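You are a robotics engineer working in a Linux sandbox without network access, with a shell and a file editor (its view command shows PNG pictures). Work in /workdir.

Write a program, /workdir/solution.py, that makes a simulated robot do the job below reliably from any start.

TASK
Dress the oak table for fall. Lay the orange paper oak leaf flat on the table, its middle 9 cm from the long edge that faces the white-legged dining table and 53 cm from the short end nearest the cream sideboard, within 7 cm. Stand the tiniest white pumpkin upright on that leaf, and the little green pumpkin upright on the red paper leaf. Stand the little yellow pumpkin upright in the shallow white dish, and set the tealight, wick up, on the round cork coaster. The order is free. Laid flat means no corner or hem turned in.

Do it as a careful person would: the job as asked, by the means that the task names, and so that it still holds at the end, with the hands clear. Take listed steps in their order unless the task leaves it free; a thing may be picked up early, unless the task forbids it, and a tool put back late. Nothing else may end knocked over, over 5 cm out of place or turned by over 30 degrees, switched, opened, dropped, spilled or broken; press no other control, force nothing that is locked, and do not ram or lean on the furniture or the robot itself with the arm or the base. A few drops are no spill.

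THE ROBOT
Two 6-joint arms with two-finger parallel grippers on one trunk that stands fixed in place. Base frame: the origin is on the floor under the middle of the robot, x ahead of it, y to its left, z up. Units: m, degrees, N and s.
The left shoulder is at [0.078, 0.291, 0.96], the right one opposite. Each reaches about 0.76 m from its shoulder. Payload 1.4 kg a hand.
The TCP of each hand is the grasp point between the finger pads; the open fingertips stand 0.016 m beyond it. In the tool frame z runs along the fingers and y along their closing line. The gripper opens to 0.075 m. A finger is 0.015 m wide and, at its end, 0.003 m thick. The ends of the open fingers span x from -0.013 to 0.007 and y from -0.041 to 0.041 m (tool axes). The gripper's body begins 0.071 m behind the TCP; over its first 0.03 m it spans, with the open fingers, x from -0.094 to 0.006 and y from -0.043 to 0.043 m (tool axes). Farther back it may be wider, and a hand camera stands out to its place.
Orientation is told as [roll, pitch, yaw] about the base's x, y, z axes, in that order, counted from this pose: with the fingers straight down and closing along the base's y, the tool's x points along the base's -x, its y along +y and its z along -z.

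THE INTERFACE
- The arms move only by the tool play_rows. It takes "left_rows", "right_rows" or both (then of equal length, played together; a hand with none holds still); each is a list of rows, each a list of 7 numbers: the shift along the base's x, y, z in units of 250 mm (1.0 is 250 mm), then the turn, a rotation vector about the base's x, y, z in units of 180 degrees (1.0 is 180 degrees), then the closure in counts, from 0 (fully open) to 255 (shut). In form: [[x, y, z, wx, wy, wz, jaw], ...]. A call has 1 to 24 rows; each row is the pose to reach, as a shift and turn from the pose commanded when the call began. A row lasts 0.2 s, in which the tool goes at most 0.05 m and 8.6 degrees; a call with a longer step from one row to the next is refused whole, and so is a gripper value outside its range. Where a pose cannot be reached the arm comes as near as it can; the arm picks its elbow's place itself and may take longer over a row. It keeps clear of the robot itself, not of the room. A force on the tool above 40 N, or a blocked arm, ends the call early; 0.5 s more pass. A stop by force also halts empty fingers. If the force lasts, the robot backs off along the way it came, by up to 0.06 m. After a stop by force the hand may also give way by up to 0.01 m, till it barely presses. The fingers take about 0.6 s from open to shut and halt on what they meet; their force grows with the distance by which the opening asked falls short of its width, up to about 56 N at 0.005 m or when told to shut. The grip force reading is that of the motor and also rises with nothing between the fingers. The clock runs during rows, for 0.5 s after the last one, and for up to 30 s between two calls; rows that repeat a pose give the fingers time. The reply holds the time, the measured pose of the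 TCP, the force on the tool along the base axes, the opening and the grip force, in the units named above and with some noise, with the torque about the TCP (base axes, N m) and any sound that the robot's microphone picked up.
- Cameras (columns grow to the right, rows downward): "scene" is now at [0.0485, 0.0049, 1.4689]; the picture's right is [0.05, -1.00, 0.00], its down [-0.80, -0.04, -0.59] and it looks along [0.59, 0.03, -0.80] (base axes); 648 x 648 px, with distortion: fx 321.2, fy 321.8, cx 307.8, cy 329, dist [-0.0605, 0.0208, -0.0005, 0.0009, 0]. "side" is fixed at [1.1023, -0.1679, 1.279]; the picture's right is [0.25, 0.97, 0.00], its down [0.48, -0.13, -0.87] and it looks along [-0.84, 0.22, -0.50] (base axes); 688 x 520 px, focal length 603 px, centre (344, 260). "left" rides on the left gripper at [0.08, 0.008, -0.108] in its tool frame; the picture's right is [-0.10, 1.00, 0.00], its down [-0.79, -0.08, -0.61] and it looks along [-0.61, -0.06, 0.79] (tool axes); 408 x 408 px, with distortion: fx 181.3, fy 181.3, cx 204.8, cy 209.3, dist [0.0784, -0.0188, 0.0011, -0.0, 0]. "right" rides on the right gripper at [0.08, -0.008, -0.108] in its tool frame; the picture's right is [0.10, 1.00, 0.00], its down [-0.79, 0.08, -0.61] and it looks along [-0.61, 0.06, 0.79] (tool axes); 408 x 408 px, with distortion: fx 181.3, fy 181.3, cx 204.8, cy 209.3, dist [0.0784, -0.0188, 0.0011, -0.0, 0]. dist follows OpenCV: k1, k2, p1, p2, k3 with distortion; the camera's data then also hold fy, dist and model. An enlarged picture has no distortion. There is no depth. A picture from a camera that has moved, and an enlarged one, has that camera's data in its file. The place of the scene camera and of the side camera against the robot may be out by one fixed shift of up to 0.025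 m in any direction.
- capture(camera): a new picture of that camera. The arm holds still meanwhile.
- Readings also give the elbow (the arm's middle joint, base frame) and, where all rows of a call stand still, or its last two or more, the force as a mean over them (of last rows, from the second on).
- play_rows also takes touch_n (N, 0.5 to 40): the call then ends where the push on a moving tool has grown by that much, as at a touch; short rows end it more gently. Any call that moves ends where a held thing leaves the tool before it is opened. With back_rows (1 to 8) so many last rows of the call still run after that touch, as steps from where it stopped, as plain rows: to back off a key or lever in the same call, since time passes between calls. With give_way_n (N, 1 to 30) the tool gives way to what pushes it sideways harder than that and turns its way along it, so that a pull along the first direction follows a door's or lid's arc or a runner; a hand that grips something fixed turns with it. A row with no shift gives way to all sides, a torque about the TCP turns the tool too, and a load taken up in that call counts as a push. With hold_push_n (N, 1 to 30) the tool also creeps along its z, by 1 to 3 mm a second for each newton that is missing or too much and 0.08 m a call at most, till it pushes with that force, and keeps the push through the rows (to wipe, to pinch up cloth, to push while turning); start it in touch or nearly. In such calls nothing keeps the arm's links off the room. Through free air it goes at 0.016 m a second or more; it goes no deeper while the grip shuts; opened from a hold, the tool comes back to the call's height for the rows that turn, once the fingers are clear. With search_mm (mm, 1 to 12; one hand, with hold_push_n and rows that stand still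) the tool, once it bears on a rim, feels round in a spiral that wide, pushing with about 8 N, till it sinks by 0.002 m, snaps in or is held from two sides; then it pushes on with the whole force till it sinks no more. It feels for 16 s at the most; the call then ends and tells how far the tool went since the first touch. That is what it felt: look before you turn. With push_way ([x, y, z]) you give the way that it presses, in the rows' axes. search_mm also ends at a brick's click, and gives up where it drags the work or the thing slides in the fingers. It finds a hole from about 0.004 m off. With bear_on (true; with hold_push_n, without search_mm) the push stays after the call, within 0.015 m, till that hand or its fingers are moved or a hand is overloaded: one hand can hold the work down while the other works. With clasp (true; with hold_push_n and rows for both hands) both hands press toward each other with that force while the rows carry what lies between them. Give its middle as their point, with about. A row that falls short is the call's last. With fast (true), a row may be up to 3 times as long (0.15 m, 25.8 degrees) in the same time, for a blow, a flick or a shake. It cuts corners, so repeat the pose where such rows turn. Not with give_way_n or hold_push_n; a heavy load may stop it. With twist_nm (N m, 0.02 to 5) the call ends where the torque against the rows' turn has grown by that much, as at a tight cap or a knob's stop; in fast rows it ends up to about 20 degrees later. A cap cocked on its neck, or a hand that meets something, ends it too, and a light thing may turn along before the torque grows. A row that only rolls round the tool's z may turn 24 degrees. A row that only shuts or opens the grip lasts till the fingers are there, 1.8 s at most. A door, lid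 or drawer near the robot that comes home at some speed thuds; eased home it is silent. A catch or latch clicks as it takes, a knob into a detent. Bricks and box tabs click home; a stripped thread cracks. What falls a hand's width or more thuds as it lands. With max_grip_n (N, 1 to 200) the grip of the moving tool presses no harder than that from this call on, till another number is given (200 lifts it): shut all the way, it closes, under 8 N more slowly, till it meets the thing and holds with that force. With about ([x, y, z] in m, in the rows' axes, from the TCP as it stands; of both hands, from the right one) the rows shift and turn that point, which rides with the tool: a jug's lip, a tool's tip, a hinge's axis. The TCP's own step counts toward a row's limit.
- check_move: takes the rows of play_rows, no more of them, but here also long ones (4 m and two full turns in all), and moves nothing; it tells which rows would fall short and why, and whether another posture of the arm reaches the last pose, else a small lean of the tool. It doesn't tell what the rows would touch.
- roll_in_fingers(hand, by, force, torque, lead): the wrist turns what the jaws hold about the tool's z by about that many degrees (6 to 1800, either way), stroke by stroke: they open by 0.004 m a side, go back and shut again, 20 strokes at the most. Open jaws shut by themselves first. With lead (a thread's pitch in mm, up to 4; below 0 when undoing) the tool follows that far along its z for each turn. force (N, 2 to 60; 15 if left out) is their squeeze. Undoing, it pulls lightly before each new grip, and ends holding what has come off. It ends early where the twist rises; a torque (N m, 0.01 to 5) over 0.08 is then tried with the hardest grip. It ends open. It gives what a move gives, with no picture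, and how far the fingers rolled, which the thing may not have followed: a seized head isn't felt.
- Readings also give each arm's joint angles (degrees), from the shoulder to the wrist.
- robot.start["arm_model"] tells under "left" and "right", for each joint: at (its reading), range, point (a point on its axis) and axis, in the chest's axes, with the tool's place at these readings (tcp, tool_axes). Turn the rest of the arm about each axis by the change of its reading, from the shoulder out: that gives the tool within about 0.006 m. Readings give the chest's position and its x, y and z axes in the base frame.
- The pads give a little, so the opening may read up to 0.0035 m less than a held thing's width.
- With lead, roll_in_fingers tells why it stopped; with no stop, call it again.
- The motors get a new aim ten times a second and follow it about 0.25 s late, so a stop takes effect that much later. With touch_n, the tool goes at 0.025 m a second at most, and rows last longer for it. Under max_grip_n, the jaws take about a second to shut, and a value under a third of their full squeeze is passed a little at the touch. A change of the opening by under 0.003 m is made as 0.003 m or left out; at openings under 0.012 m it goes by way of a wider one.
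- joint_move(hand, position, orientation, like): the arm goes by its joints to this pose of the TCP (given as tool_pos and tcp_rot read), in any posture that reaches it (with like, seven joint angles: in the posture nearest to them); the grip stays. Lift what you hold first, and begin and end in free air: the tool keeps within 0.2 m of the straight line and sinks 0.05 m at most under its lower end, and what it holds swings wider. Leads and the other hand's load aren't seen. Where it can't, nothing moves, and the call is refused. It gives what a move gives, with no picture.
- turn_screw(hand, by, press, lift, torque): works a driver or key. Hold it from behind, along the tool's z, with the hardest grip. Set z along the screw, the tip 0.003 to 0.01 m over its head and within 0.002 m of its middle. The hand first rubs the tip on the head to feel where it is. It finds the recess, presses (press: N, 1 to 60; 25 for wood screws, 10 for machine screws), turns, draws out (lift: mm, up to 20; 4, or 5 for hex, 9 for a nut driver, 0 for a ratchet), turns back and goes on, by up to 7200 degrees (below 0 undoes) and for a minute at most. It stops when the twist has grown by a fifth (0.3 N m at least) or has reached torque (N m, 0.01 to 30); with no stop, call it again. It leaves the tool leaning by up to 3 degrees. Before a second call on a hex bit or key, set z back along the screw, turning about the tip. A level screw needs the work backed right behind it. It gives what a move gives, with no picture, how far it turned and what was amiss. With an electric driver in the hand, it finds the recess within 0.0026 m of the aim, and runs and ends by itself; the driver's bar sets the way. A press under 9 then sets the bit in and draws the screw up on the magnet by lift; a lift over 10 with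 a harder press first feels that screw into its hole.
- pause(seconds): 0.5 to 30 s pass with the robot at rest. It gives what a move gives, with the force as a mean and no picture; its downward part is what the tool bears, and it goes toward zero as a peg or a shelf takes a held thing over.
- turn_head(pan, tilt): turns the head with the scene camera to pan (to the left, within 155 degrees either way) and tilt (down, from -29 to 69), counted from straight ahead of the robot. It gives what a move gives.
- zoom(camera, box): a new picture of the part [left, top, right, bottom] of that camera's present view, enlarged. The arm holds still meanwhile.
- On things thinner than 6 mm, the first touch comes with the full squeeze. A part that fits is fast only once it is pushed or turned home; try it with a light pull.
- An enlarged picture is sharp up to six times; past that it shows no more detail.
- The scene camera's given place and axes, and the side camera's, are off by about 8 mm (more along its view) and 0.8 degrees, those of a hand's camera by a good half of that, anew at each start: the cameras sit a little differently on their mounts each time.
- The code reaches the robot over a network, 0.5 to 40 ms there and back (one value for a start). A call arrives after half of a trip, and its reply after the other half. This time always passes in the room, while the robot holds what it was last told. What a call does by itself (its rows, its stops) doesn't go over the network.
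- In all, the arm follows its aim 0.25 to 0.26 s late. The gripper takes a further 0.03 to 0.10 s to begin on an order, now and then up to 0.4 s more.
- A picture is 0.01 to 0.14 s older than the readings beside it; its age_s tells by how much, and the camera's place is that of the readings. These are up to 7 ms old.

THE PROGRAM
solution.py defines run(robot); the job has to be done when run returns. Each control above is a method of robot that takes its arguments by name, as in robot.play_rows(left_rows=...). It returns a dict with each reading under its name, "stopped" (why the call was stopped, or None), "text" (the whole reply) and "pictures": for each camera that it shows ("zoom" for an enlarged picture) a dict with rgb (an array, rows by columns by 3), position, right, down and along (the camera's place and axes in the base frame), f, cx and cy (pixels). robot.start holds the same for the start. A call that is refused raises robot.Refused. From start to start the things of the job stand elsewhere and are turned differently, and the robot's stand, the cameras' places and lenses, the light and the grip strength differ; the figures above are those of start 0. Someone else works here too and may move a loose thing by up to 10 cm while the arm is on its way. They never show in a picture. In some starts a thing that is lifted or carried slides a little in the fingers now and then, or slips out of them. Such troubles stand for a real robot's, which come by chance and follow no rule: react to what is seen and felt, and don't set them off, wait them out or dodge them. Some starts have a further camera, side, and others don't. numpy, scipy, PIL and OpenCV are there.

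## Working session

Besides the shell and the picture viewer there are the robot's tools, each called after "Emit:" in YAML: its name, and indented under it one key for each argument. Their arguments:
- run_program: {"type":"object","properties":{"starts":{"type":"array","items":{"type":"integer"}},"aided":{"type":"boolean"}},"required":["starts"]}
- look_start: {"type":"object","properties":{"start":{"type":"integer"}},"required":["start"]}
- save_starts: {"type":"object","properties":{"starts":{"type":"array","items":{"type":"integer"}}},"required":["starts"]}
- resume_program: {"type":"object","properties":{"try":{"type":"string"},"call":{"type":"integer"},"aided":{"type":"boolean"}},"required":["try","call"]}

Start 0 reads:
time: 0.0
left_tool_pos: [0.2948, 0.1546, 1.002]
left_tcp_rot: [-0.3, 0.2, -0.1]
left_wrist_force: [-0.6, 1.2, -0.1]
left_torque: [0.02, -0.01, -0.01]
left_width: 0.0751
left_grip_force: 0.1
left_joint angles: [27.3, 9.4, 0.0, 89.5, 81.2, 89.6, 27.2]
left_elbow: [0.1161, 0.271, 1.2201]
right_tool_pos: [0.2645, -0.0701, 1.0017]
right_tcp_rot: [-0.2, -0.3, 0.1]
right_wrist_force: [-0.4, -0.4, 0.7]
right_torque: [0.02, 0.03, 0.01]
right_width: 0.0751
right_grip_force: 0.1
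right_joint angles: [43.0, 14.8, 0.0, 82.8, 82.3, 90.4, 42.9]
right_elbow: [0.124, -0.2399, 1.2149]
chest position: [-0.0001, -0.0, 0.96]
chest axes: [[1.0, -0.0004, 0.0], [0.0004, 1.0, 0.0], [0.0, 0.0, 1.0]]
head pan, tilt: [3.0, 53.6]
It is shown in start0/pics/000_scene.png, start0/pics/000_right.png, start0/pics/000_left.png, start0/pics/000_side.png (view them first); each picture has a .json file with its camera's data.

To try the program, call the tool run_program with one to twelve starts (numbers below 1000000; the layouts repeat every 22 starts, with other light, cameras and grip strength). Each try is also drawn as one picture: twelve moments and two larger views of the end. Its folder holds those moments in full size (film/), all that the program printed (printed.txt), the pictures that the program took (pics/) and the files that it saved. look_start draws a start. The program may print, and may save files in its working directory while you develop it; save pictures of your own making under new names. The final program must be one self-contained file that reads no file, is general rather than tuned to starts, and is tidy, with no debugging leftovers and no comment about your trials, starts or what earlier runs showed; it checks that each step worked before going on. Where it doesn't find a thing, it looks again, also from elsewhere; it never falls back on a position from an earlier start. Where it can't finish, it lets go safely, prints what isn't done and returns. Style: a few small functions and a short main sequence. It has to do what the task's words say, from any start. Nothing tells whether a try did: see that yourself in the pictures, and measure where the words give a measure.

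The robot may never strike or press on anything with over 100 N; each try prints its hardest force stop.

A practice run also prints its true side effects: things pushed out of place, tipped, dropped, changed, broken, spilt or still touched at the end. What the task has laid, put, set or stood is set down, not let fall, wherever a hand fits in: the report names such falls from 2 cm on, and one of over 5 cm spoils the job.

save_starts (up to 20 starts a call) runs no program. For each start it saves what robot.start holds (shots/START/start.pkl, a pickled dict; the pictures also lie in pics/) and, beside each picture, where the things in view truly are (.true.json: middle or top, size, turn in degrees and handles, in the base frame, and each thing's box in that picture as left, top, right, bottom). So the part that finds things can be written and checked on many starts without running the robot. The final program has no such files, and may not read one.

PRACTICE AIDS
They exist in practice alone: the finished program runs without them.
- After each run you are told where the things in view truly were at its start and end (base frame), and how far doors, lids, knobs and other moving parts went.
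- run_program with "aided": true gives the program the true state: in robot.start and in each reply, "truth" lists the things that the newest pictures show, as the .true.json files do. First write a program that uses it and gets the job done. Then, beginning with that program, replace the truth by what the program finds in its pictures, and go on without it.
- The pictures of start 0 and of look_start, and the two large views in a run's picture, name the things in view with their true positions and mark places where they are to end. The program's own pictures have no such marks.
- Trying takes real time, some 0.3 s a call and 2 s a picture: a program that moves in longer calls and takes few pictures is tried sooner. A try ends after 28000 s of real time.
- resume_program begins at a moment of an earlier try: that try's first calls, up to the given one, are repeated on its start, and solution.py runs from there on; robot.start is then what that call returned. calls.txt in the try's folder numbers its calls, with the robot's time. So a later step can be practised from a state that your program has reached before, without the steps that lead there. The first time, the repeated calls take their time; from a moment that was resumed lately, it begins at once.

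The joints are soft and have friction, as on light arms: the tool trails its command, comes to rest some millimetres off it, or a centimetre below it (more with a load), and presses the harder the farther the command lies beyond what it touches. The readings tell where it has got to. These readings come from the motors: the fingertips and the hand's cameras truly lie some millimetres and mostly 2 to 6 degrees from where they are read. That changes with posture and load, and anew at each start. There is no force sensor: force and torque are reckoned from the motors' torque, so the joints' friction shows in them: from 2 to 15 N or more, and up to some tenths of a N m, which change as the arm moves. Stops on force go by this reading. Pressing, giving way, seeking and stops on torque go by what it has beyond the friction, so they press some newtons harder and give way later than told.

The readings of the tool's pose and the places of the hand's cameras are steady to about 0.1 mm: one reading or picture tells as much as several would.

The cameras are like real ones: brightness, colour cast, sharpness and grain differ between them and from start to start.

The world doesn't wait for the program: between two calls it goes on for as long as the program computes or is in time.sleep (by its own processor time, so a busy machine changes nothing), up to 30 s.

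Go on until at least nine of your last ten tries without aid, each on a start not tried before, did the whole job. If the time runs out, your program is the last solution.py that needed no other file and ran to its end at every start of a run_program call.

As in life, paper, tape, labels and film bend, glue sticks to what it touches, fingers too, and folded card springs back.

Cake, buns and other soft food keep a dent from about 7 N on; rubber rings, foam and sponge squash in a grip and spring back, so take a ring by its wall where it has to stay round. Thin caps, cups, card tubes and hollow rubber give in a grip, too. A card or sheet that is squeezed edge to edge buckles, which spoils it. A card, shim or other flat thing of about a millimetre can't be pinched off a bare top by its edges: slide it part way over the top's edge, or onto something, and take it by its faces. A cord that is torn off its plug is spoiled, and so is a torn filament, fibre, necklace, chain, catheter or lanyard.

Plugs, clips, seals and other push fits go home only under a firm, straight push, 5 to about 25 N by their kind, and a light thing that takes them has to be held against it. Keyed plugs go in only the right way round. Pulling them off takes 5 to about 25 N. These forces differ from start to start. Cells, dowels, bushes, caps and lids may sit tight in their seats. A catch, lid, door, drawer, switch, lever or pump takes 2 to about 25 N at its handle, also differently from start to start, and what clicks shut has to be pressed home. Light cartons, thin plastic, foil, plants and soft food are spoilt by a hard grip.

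```bash
cd /workdir; ls -laR . | head -60; cat start0/pics/*.json | head -150; nproc; free -g; python3 -V; python3 -c "import cv2, scipy, numpy; print(cv2.__version__, scipy.__version__, numpy.__version__)"; pip list 2>/dev/null | head -80
```

```text
.:
total 16
drwxr-xr-x  4 agent agent 4096 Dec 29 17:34 .
drwxr-xr-x 22 root  root  4096 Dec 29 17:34 ..
drwxr-xr-x  2 agent agent 4096 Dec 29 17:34 pics
drwxr-xr-x  3 agent agent 4096 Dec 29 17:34 start0

./pics:
total 8
drwxr-xr-x 2 agent agent 4096 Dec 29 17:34 .
drwxr-xr-x 4 agent agent 4096 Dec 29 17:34 ..

./start0:
total 12
drwxr-xr-x 3 agent agent 4096 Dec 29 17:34 .
drwxr-xr-x 4 agent agent 4096 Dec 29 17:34 ..
drwxr-xr-x 2 agent agent 4096 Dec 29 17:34 pics

./start0/pics:
total 1544
drwxr-xr-x 2 agent agent   4096 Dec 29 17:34 .
drwxr-xr-x 3 agent agent   4096 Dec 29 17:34 ..
-rw-r--r-- 1 agent agent    276 Jan  1  1970 000_left.json
-rw-r--r-- 1 agent agent 207026 Jan  1  1970 000_left.png
-rw-r--r-- 1 agent agent    272 Jan  1  1970 000_right.json
-rw-r--r-- 1 agent agent 204607 Jan  1  1970 000_right.png
-rw-r--r-- 1 agent agent    276 Jan  1  1970 000_scene.json
-rw-r--r-- 1 agent agent 559374 Jan  1  1970 000_scene.png
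-rw-r--r-- 1 agent agent    197 Jan  1  1970 000_side.json
-rw-r--r-- 1 agent agent 577712 Jan  1  1970 000_side.png
{"position": [0.2165, 0.1633, 1.1105], "right": [0.0981, 0.9951, -0.0058], "down": [0.7883, -0.0741, 0.6109], "along": [0.6075, -0.0645, -0.7918], "f": 181.3, "cx": 204.8, "cy": 209.3, "fy": 181.3, "dist": [0.0784, -0.0188, 0.0011, -0.0, 0], "model": "radial", "age_s": 0.028}{"position": [0.1829, -0.0784, 1.1098], "right": [-0.1, 0.995, -0.0033], "down": [0.7831, 0.0807, 0.6167], "along": [0.6139, 0.0591, -0.7872], "f": 181.3, "cx": 204.8, "cy": 209.3, "fy": 181.3, "dist": [0.0784, -0.0188, 0.0011, -0.0, 0], "model": "radial", "age_s": 0.028}{"position": [0.0485, 0.0049, 1.4689], "right": [0.0511, -0.9987, 0.0], "down": [-0.8039, -0.0412, -0.5934], "along": [0.5926, 0.0303, -0.8049], "f": 321.2, "cx": 307.8, "cy": 329.0, "fy": 321.8, "dist": [-0.0605, 0.0208, -0.0005, 0.0009, 0], "model": "radial", "age_s": 0.02}{"position": [1.1023, -0.1679, 1.279], "right": [0.2501, 0.9682, 0.0], "down": [0.4846, -0.1251, -0.8658], "along": [-0.8383, 0.2165, -0.5005], "f": 602.7, "cx": 344.0, "cy": 260.0, "age_s": 0.077}2
               total        used        free      shared  buff/cache   available
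Mem:               3           0           3           0           0           3
Swap:              0           0           0
Python 3.13.15
4.12.0 1.16.1 2.3.5
```

View /workdir/start0/pics/000_scene.png

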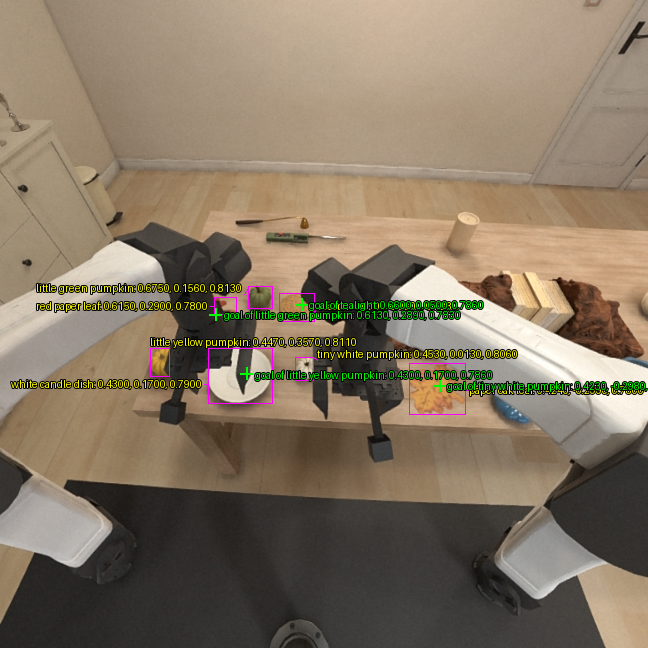

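View /workdir/start0/pics/000_side.png

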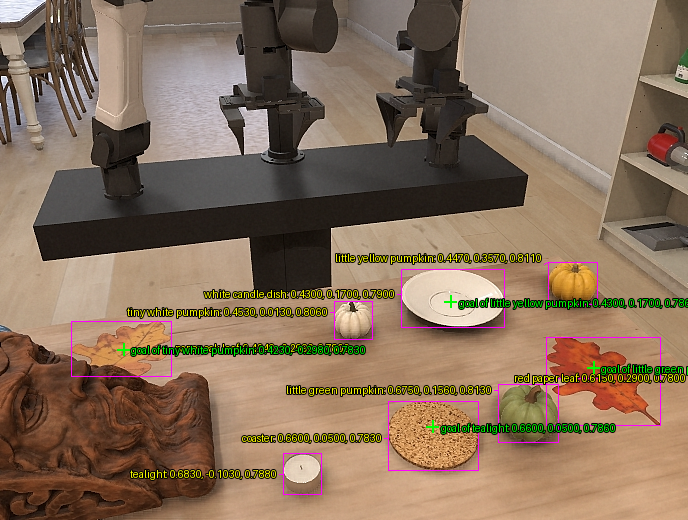

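View /workdir/start0/pics/000_left.png

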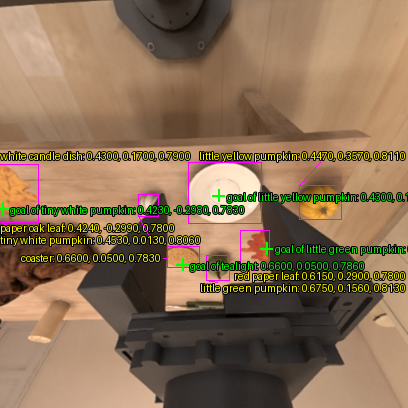

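View /workdir/start0/pics/000_right.png

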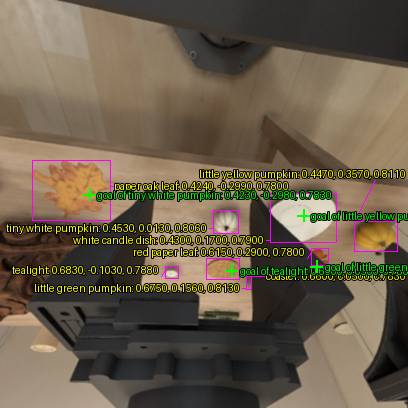

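Emit:
save_starts:
  starts: [0,1,2,3,4,5,6,7,8,9,10,11,12,13,14,15,16,17,18,19]

```text
shots/0: start.pkl, pics/000_scene.true.json, pics/000_right.true.json, pics/000_left.true.json, pics/000_side.true.json
shots/1: start.pkl, pics/000_scene.true.json, pics/000_right.true.json, pics/000_left.true.json, pics/000_side.true.json
shots/2: start.pkl, pics/000_scene.true.json, pics/000_right.true.json, pics/000_left.true.json, pics/000_side.true.json
shots/3: start.pkl, pics/000_scene.true.json, pics/000_right.true.json, pics/000_left.true.json, pics/000_side.true.json
shots/4: start.pkl, pics/000_scene.true.json, pics/000_right.true.json, pics/000_left.true.json, pics/000_side.true.json
shots/5: start.pkl, pics/000_scene.true.json, pics/000_right.true.json, pics/000_left.true.json, pics/000_side.true.json
shots/6: start.pkl, pics/000_scene.true.json, pics/000_right.true.json, pics/000_left.true.json, pics/000_side.true.json
shots/7: start.pkl, pics/000_scene.true.json, pics/000_right.true.json, pics/000_left.true.json, pics/000_side.true.json
shots/8: start.pkl, pics/000_scene.true.json, pics/000_right.true.json, pics/000_left.true.json, pics/000_side.true.json
shots/9: start.pkl, pics/000_scene.true.json, pics/000_right.true.json, pics/000_left.true.json, pics/000_side.true.json
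shots/10: start.pkl, pics/000_scene.true.json, pics/000_right.true.json, pics/000_left.true.json, pics/000_side.true.json
shots/11: start.pkl, pics/000_scene.true.json, pics/000_right.true.json, pics/000_left.true.json, pics/000_side.true.json
shots/12: start.pkl, pics/000_scene.true.json, pics/000_right.true.json, pics/000_left.true.json, pics/000_side.true.json
shots/13: start.pkl, pics/000_scene.true.json, pics/000_right.true.json, pics/000_left.true.json, pics/000_side.true.json
shots/14: start.pkl, pics/000_scene.true.json, pics/000_right.true.json, pics/000_left.true.json, pics/000_side.true.json
shots/15: start.pkl, pics/000_scene.true.json, pics/000_right.true.json, pics/000_left.true.json, pics/000_side.true.json
shots/16: start.pkl, pics/000_scene.true.json, pics/000_right.true.json, pics/000_left.true.json, pics/000_side.true.json
shots/17: start.pkl, pics/000_scene.true.json, pics/000_right.true.json, pics/000_left.true.json, pics/000_side.true.json
shots/18: start.pkl, pics/000_scene.true.json, pics/000_right.true.json, pics/000_left.true.json, pics/000_side.true.json
shots/19: start.pkl, pics/000_scene.true.json, pics/000_right.true.json, pics/000_left.true.json, pics/000_side.true.json
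```

Emit:
look_start:
  start: 1

```text
time: 0.0
left_tool_pos: [0.2871, 0.1685, 1.0018]
left_tcp_rot: [-0.4, 0.1, -0.2]
left_wrist_force: [-0.1, 0.5, -0.3]
left_torque: [-0.02, 0.03, 0.01]
left_width: 0.075
left_grip_force: 0.0
left_joint angles: [25.7, 6.4, 0.0, 92.9, 80.6, 89.6, 25.5]
left_elbow: [0.1051, 0.2791, 1.222]
right_tool_pos: [0.2656, -0.0648, 1.002]
right_tcp_rot: [-0.1, -0.3, 0.2]
right_wrist_force: [-0.4, -0.4, 0.1]
right_torque: [-0.04, -0.01, 0.0]
right_width: 0.075
right_grip_force: 0.0
right_joint angles: [43.4, 15.8, 0.0, 81.5, 82.6, 90.3, 43.3]
right_elbow: [0.127, -0.2372, 1.2141]
chest position: [-0.0001, -0.0, 0.96]
chest axes: [[1.0, -0.0004, 0.0], [0.0004, 1.0, 0.0], [0.0, 0.0, 1.0]]
head pan, tilt: [4.3, 59.0]
pictures: runs/002_start1/pics/000_scene.png, runs/002_start1/pics/000_right.png, runs/002_start1/pics/000_left.png, runs/002_start1/pics/000_side.png
```

```bash
cd /workdir; ls shots/0 shots/0/pics; cat shots/0/pics/000_scene.true.json; echo; cat shots/0/pics/000_side.true.json; python3 -c "
import pickle, pprint
d=pickle.load(open('shots/0/start.pkl','rb'))
for k,v in d.items():
    if k=='pictures':
        for c,p in v.items(): print(c,{a:(b if a!='rgb' else b.shape) for a,b in p.items()})
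    else: print(k,repr(v))
"
```

```text
shots/0:
pics
start.pkl

shots/0/pics:
000_left.json
000_left.png
000_left.true.json
000_right.json
000_right.png
000_right.true.json
000_scene.json
000_scene.png
000_scene.true.json
000_side.json
000_side.png
000_side.true.json
{"time_s": 0.0, "things": [{"name": "paper oak leaf", "centre": [0.424, -0.299, 0.78], "corners": [[0.395, -0.363, 0.78], [0.509, -0.347, 0.78], [0.44, -0.239, 0.78], [0.359, -0.251, 0.78]], "top_z": 0.78, "own_corners": [[0.509, -0.343, 0.78], [0.404, -0.233, 0.78], [0.36, -0.301, 0.78], [0.448, -0.361, 0.78]], "lies_open": 1.0, "box": [409, 363, 465, 414]}, {"name": "table edge near the pumpkin candle", "top": [0.42, -0.12, 0.78], "size": [0.14, 0.16], "yaw": 180.0}, {"name": "tiny white pumpkin", "centre": [0.453, 0.013, 0.806], "size": [0.052, 0.055, 0.052], "yaw": -94.0, "tilt": 0, "foot_top_z": [0.78, 0.832], "box": [295, 357, 313, 380]}, {"name": "tealight", "centre": [0.683, -0.103, 0.788], "size": [0.038, 0.038, 0.017], "yaw": -140.0, "tilt": 0, "foot_top_z": [0.78, 0.797]}, {"name": "coaster", "top": [0.66, 0.05, 0.786], "size": [0.08, 0.08], "yaw": 180.0}, {"name": "little green pumpkin", "centre": [0.675, 0.156, 0.813], "size": [0.066, 0.065, 0.066], "yaw": 115.0, "tilt": 0, "foot_top_z": [0.78, 0.846], "box": [248, 286, 272, 308]}, {"name": "red paper leaf", "centre": [0.615, 0.29, 0.78], "corners": [[0.633, 0.22, 0.78], [0.71, 0.307, 0.78], [0.592, 0.346, 0.78], [0.534, 0.282, 0.78]], "top_z": 0.78, "own_corners": [[0.708, 0.31, 0.78], [0.556, 0.325, 0.78], [0.568, 0.246, 0.78], [0.672, 0.256, 0.78]], "lies_open": 1.0, "box": [214, 297, 236, 314]}, {"name": "little yellow pumpkin", "centre": [0.447, 0.357, 0.811], "size": [0.07, 0.068, 0.062], "yaw": 5.0, "tilt": 0, "foot_top_z": [0.78, 0.842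], "box": [150, 348, 169, 376]}, {"name": "candle dish", "top": [0.43, 0.17, 0.786], "size": [0.07, 0.07], "yaw": 180.0}, {"name": "white candle dish", "centre": [0.43, 0.17, 0.79], "size": [0.15, 0.148, 0.02], "yaw": 180.0, "tilt": 0, "foot_top_z": [0.78, 0.8], "box": [208, 348, 272, 403]}, {"name": "coaster", "centre": [0.66, 0.05, 0.783], "size": [0.1, 0.1, 0.006], "yaw": 180.0, "tilt": 0, "foot_top_z": [0.78, 0.786], "box": [279, 293, 314, 321]}]}
{"time_s": 0.0, "things": [{"name": "paper oak leaf", "centre": [0.424, -0.299, 0.78], "corners": [[0.395, -0.363, 0.78], [0.509, -0.347, 0.78], [0.44, -0.239, 0.78], [0.359, -0.251, 0.78]], "top_z": 0.78, "own_corners": [[0.509, -0.343, 0.78], [0.404, -0.233, 0.78], [0.36, -0.301, 0.78], [0.448, -0.361, 0.78]], "lies_open": 1.0, "box": [71, 321, 171, 376]}, {"name": "table edge near the pumpkin candle", "top": [0.42, -0.12, 0.78], "size": [0.14, 0.16], "yaw": 180.0}, {"name": "tiny white pumpkin", "centre": [0.453, 0.013, 0.806], "size": [0.052, 0.055, 0.052], "yaw": -94.0, "tilt": 0, "foot_top_z": [0.78, 0.832], "box": [334, 301, 372, 339]}, {"name": "tealight", "centre": [0.683, -0.103, 0.788], "size": [0.038, 0.038, 0.017], "yaw": -140.0, "tilt": 0, "foot_top_z": [0.78, 0.797], "box": [283, 453, 321, 494]}, {"name": "coaster", "top": [0.66, 0.05, 0.786], "size": [0.08, 0.08], "yaw": 180.0}, {"name": "little green pumpkin", "centre": [0.675, 0.156, 0.813], "size": [0.066, 0.065, 0.066], "yaw": 115.0, "tilt": 0, "foot_top_z": [0.78, 0.846], "box": [498, 384, 558, 442]}, {"name": "red paper leaf", "centre": [0.615, 0.29, 0.78], "corners": [[0.633, 0.22, 0.78], [0.71, 0.307, 0.78], [0.592, 0.346, 0.78], [0.534, 0.282, 0.78]], "top_z": 0.78, "own_corners": [[0.708, 0.31, 0.78], [0.556, 0.325, 0.78], [0.568, 0.246, 0.78], [0.672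, 0.256, 0.78]], "lies_open": 1.0, "box": [546, 337, 660, 425]}, {"name": "little yellow pumpkin", "centre": [0.447, 0.357, 0.811], "size": [0.07, 0.068, 0.062], "yaw": 5.0, "tilt": 0, "foot_top_z": [0.78, 0.842], "box": [548, 262, 597, 304]}, {"name": "candle dish", "top": [0.43, 0.17, 0.786], "size": [0.07, 0.07], "yaw": 180.0}, {"name": "white candle dish", "centre": [0.43, 0.17, 0.79], "size": [0.15, 0.148, 0.02], "yaw": 180.0, "tilt": 0, "foot_top_z": [0.78, 0.8], "box": [401, 269, 504, 327]}, {"name": "coaster", "centre": [0.66, 0.05, 0.783], "size": [0.1, 0.1, 0.006], "yaw": 180.0, "tilt": 0, "foot_top_z": [0.78, 0.786], "box": [388, 401, 478, 470]}]}stopped None
text 'time: 0.0\nleft_tool_pos: [0.2948, 0.1546, 1.002]\nleft_tcp_rot: [-0.3, 0.2, -0.1]\nleft_wrist_force: [-0.6, 1.2, -0.1]\nleft_torque: [0.02, -0.01, -0.01]\nleft_width: 0.0751\nleft_grip_force: 0.1\nleft_joint angles: [27.3, 9.4, 0.0, 89.5, 81.2, 89.6, 27.2]\nleft_elbow: [0.1161, 0.271, 1.2201]\nright_tool_pos: [0.2645, -0.0701, 1.0017]\nright_tcp_rot: [-0.2, -0.3, 0.1]\nright_wrist_force: [-0.4, -0.4, 0.7]\nright_torque: [0.02, 0.03, 0.01]\nright_width: 0.0751\nright_grip_force: 0.1\nright_joint angles: [43.0, 14.8, 0.0, 82.8, 82.3, 90.4, 42.9]\nright_elbow: [0.124, -0.2399, 1.2149]\nchest position: [-0.0001, -0.0, 0.96]\nchest axes: [[1.0, -0.0004, 0.0], [0.0004, 1.0, 0.0], [0.0, 0.0, 1.0]]\nhead pan, tilt: [3.0, 53.6]'
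time 0.0
left_tool_pos [0.2948, 0.1546, 1.002]
left_tcp_rot [-0.3, 0.2, -0.1]
left_wrist_force [-0.6, 1.2, -0.1]
left_torque [0.02, -0.01, -0.01]
left_width 0.0751
left_grip_force 0.1
left_joint angles [27.3, 9.4, 0.0, 89.5, 81.2, 89.6, 27.2]
left_elbow [0.1161, 0.271, 1.2201]
right_tool_pos [0.2645, -0.0701, 1.0017]
right_tcp_rot [-0.2, -0.3, 0.1]
right_wrist_force [-0.4, -0.4, 0.7]
right_torque [0.02, 0.03, 0.01]
right_width 0.0751
right_grip_force 0.1
right_joint angles [43.0, 14.8, 0.0, 82.8, 82.3, 90.4, 42.9]
right_elbow [0.124, -0.2399, 1.2149]
chest position [-0.0001, -0.0, 0.96]
chest axes [[1.0, -0.0004, 0.0], [0.0004, 1.0, 0.0], [0.0, 0.0, 1.0]]
head pan, tilt [3.0, 53.6]
scene {'position': array([0.0485, 0.0049, 1.4689]), 'right': array([ 0.0511, -0.9987,  0.    ]), 'down': array([-0.8039, -0.0412, -0.5934]), 'along': array([ 0.5926,  0.0303, -0.8049]), 'f': 321.2, 'cx': 307.8, 'cy': 329.0, 'fy': 321.8, 'dist': array([-0.0605,  0.0208, -0.0005,  0.0009,  0.    ]), 'model': 'radial', 'age_s': 0.02, 'rgb': (648, 648, 3)}
right {'position': array([ 0.1829, -0.0784,  1.1098]), 'right': array([-0.1   ,  0.995 , -0.0033]), 'down': array([0.7831, 0.0807, 0.6167]), 'along': array([ 0.6139,  0.0591, -0.7872]), 'f': 181.3, 'cx': 204.8, 'cy': 209.3, 'fy': 181.3, 'dist': array([ 0.0784, -0.0188,  0.0011, -0.    ,  0.    ]), 'model': 'radial', 'age_s': 0.028, 'rgb': (408, 408, 3)}
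left {'position': array([0.2165, 0.1633, 1.1105]), 'right': array([ 0.0981,  0.9951, -0.0058]), 'down': array([ 0.7883, -0.0741,  0.6109]), 'along': array([ 0.6075, -0.0645, -0.7918]), 'f': 181.3, 'cx': 204.8, 'cy': 209.3, 'fy': 181.3, 'dist': array([ 0.0784, -0.0188,  0.0011, -0.    ,  0.    ]), 'model': 'radial', 'age_s': 0.028, 'rgb': (408, 408, 3)}
side {'position': array([ 1.1023, -0.1679,  1.279 ]), 'right': array([0.2501, 0.9682, 0.    ]), 'down': array([ 0.4846, -0.1251, -0.8658]), 'along': array([-0.8383,  0.2165, -0.5005]), 'f': 602.7, 'cx': 344.0, 'cy': 260.0, 'age_s': 0.077, 'rgb': (520, 688, 3)}
arm_model {'left': {'at': [27.32, 9.37, 0.0, 89.45, 81.17, 89.62, 27.24], 'range': [[-148.0, 173.0], [-88.0, 118.0], [0.0, 0.0], [2.0, 175.0], [-88.0, 88.0], [2.0, 178.0], [-118.0, 118.0]], 'point': [[0.06, 0.3, -0.0409], [0.0778, 0.2908, 0.0], [0.0778, 0.2908, 0.0], [0.1159, 0.2711, 0.2605], [0.3392, 0.1557, 0.2822], [0.3743, 0.1376, 0.2082], [0.3391, 0.1555, 0.1729]], 'axis': [[0.0, 0.0, -1.0], [0.459, 0.8884, 0.0], [0.0, 0.0, 0.0], [0.459, 0.8884, 0.0], [0.459, 0.8884, 0.0], [0.8884, -0.459, 0.0002], [0.0029, 0.006, 1.0]], 'slides': [False, False, False, False, False, False, False], 'tcp': [0.2948, 0.1548, 0.042], 'tool_axes': [[-1.0, 0.0015, 0.0029], [0.0015, 1.0, -0.006], [-0.0029, -0.006, -1.0]]}, 'right': {'at': [42.97, 14.83, 0.0, 82.79, 82.27, 90.35, 42.88], 'range': [[-148.0, 173.0], [-88.0, 118.0], [0.0, 0.0], [2.0, 175.0], [-88.0, 88.0], [2.0, 178.0], [-118.0, 118.0]], 'point': [[0.06, -0.3, -0.0409], [0.0746, -0.2863, 0.0], [0.0746, -0.2863, 0.0], [0.1241, -0.2403, 0.2552], [0.3076, -0.0693, 0.2822], [0.3366, -0.0423, 0.2083], [0.3079, -0.0694, 0.1729]], 'axis': [[0.0, 0.0, 1.0], [-0.6817, 0.7317, 0.0], [0.0, 0.0, 0.0], [-0.6817, 0.7317, 0.0], [-0.6817,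 0.7317, 0.0], [-0.7317, -0.6817, -0.0019], [0.0056, -0.0032, -1.0]], 'slides': [False, False, False, False, False, False, False], 'tcp': [0.2646, -0.0699, 0.0416], 'tool_axes': [[-1.0, -0.0016, -0.0056], [-0.0016, 1.0, -0.0032], [0.0056, -0.0032, -1.0]]}}
```

Emit:
save_starts:
  starts: [20,21,22,23,24,25,26,27,28,29,30,31,32,33,34,35,36,37,38,39]

```text
shots/20: start.pkl, pics/000_scene.true.json, pics/000_right.true.json, pics/000_left.true.json, pics/000_side.true.json
shots/21: start.pkl, pics/000_scene.true.json, pics/000_right.true.json, pics/000_left.true.json, pics/000_side.true.json
shots/22: start.pkl, pics/000_scene.true.json, pics/000_right.true.json, pics/000_left.true.json, pics/000_side.true.json
shots/23: start.pkl, pics/000_scene.true.json, pics/000_right.true.json, pics/000_left.true.json, pics/000_side.true.json
shots/24: start.pkl, pics/000_scene.true.json, pics/000_right.true.json, pics/000_left.true.json, pics/000_side.true.json
shots/25: start.pkl, pics/000_scene.true.json, pics/000_right.true.json, pics/000_left.true.json, pics/000_side.true.json
shots/26: start.pkl, pics/000_scene.true.json, pics/000_right.true.json, pics/000_left.true.json, pics/000_side.true.json
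shots/27: start.pkl, pics/000_scene.true.json, pics/000_right.true.json, pics/000_left.true.json, pics/000_side.true.json
shots/28: start.pkl, pics/000_scene.true.json, pics/000_right.true.json, pics/000_left.true.json, pics/000_side.true.json
shots/29: start.pkl, pics/000_scene.true.json, pics/000_right.true.json, pics/000_left.true.json, pics/000_side.true.json
shots/30: start.pkl, pics/000_scene.true.json, pics/000_right.true.json, pics/000_left.true.json, pics/000_side.true.json
shots/31: start.pkl, pics/000_scene.true.json, pics/000_right.true.json, pics/000_left.true.json, pics/000_side.true.json
shots/32: start.pkl, pics/000_scene.true.json, pics/000_right.true.json, pics/000_left.true.json, pics/000_side.true.json
shots/33: start.pkl, pics/000_scene.true.json, pics/000_right.true.json, pics/000_left.true.json, pics/000_side.true.json
shots/34: start.pkl, pics/000_scene.true.json, pics/000_right.true.json, pics/000_left.true.json, pics/000_side.true.json
shots/35: start.pkl, pics/000_scene.true.json, pics/000_right.true.json, pics/000_left.true.json, pics/000_side.true.json
shots/36: start.pkl, pics/000_scene.true.json, pics/000_right.true.json, pics/000_left.true.json, pics/000_side.true.json
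shots/37: start.pkl, pics/000_scene.true.json, pics/000_right.true.json, pics/000_left.true.json, pics/000_side.true.json
shots/38: start.pkl, pics/000_scene.true.json, pics/000_right.true.json, pics/000_left.true.json, pics/000_side.true.json
shots/39: start.pkl, pics/000_scene.true.json, pics/000_right.true.json, pics/000_left.true.json, pics/000_side.true.json
```

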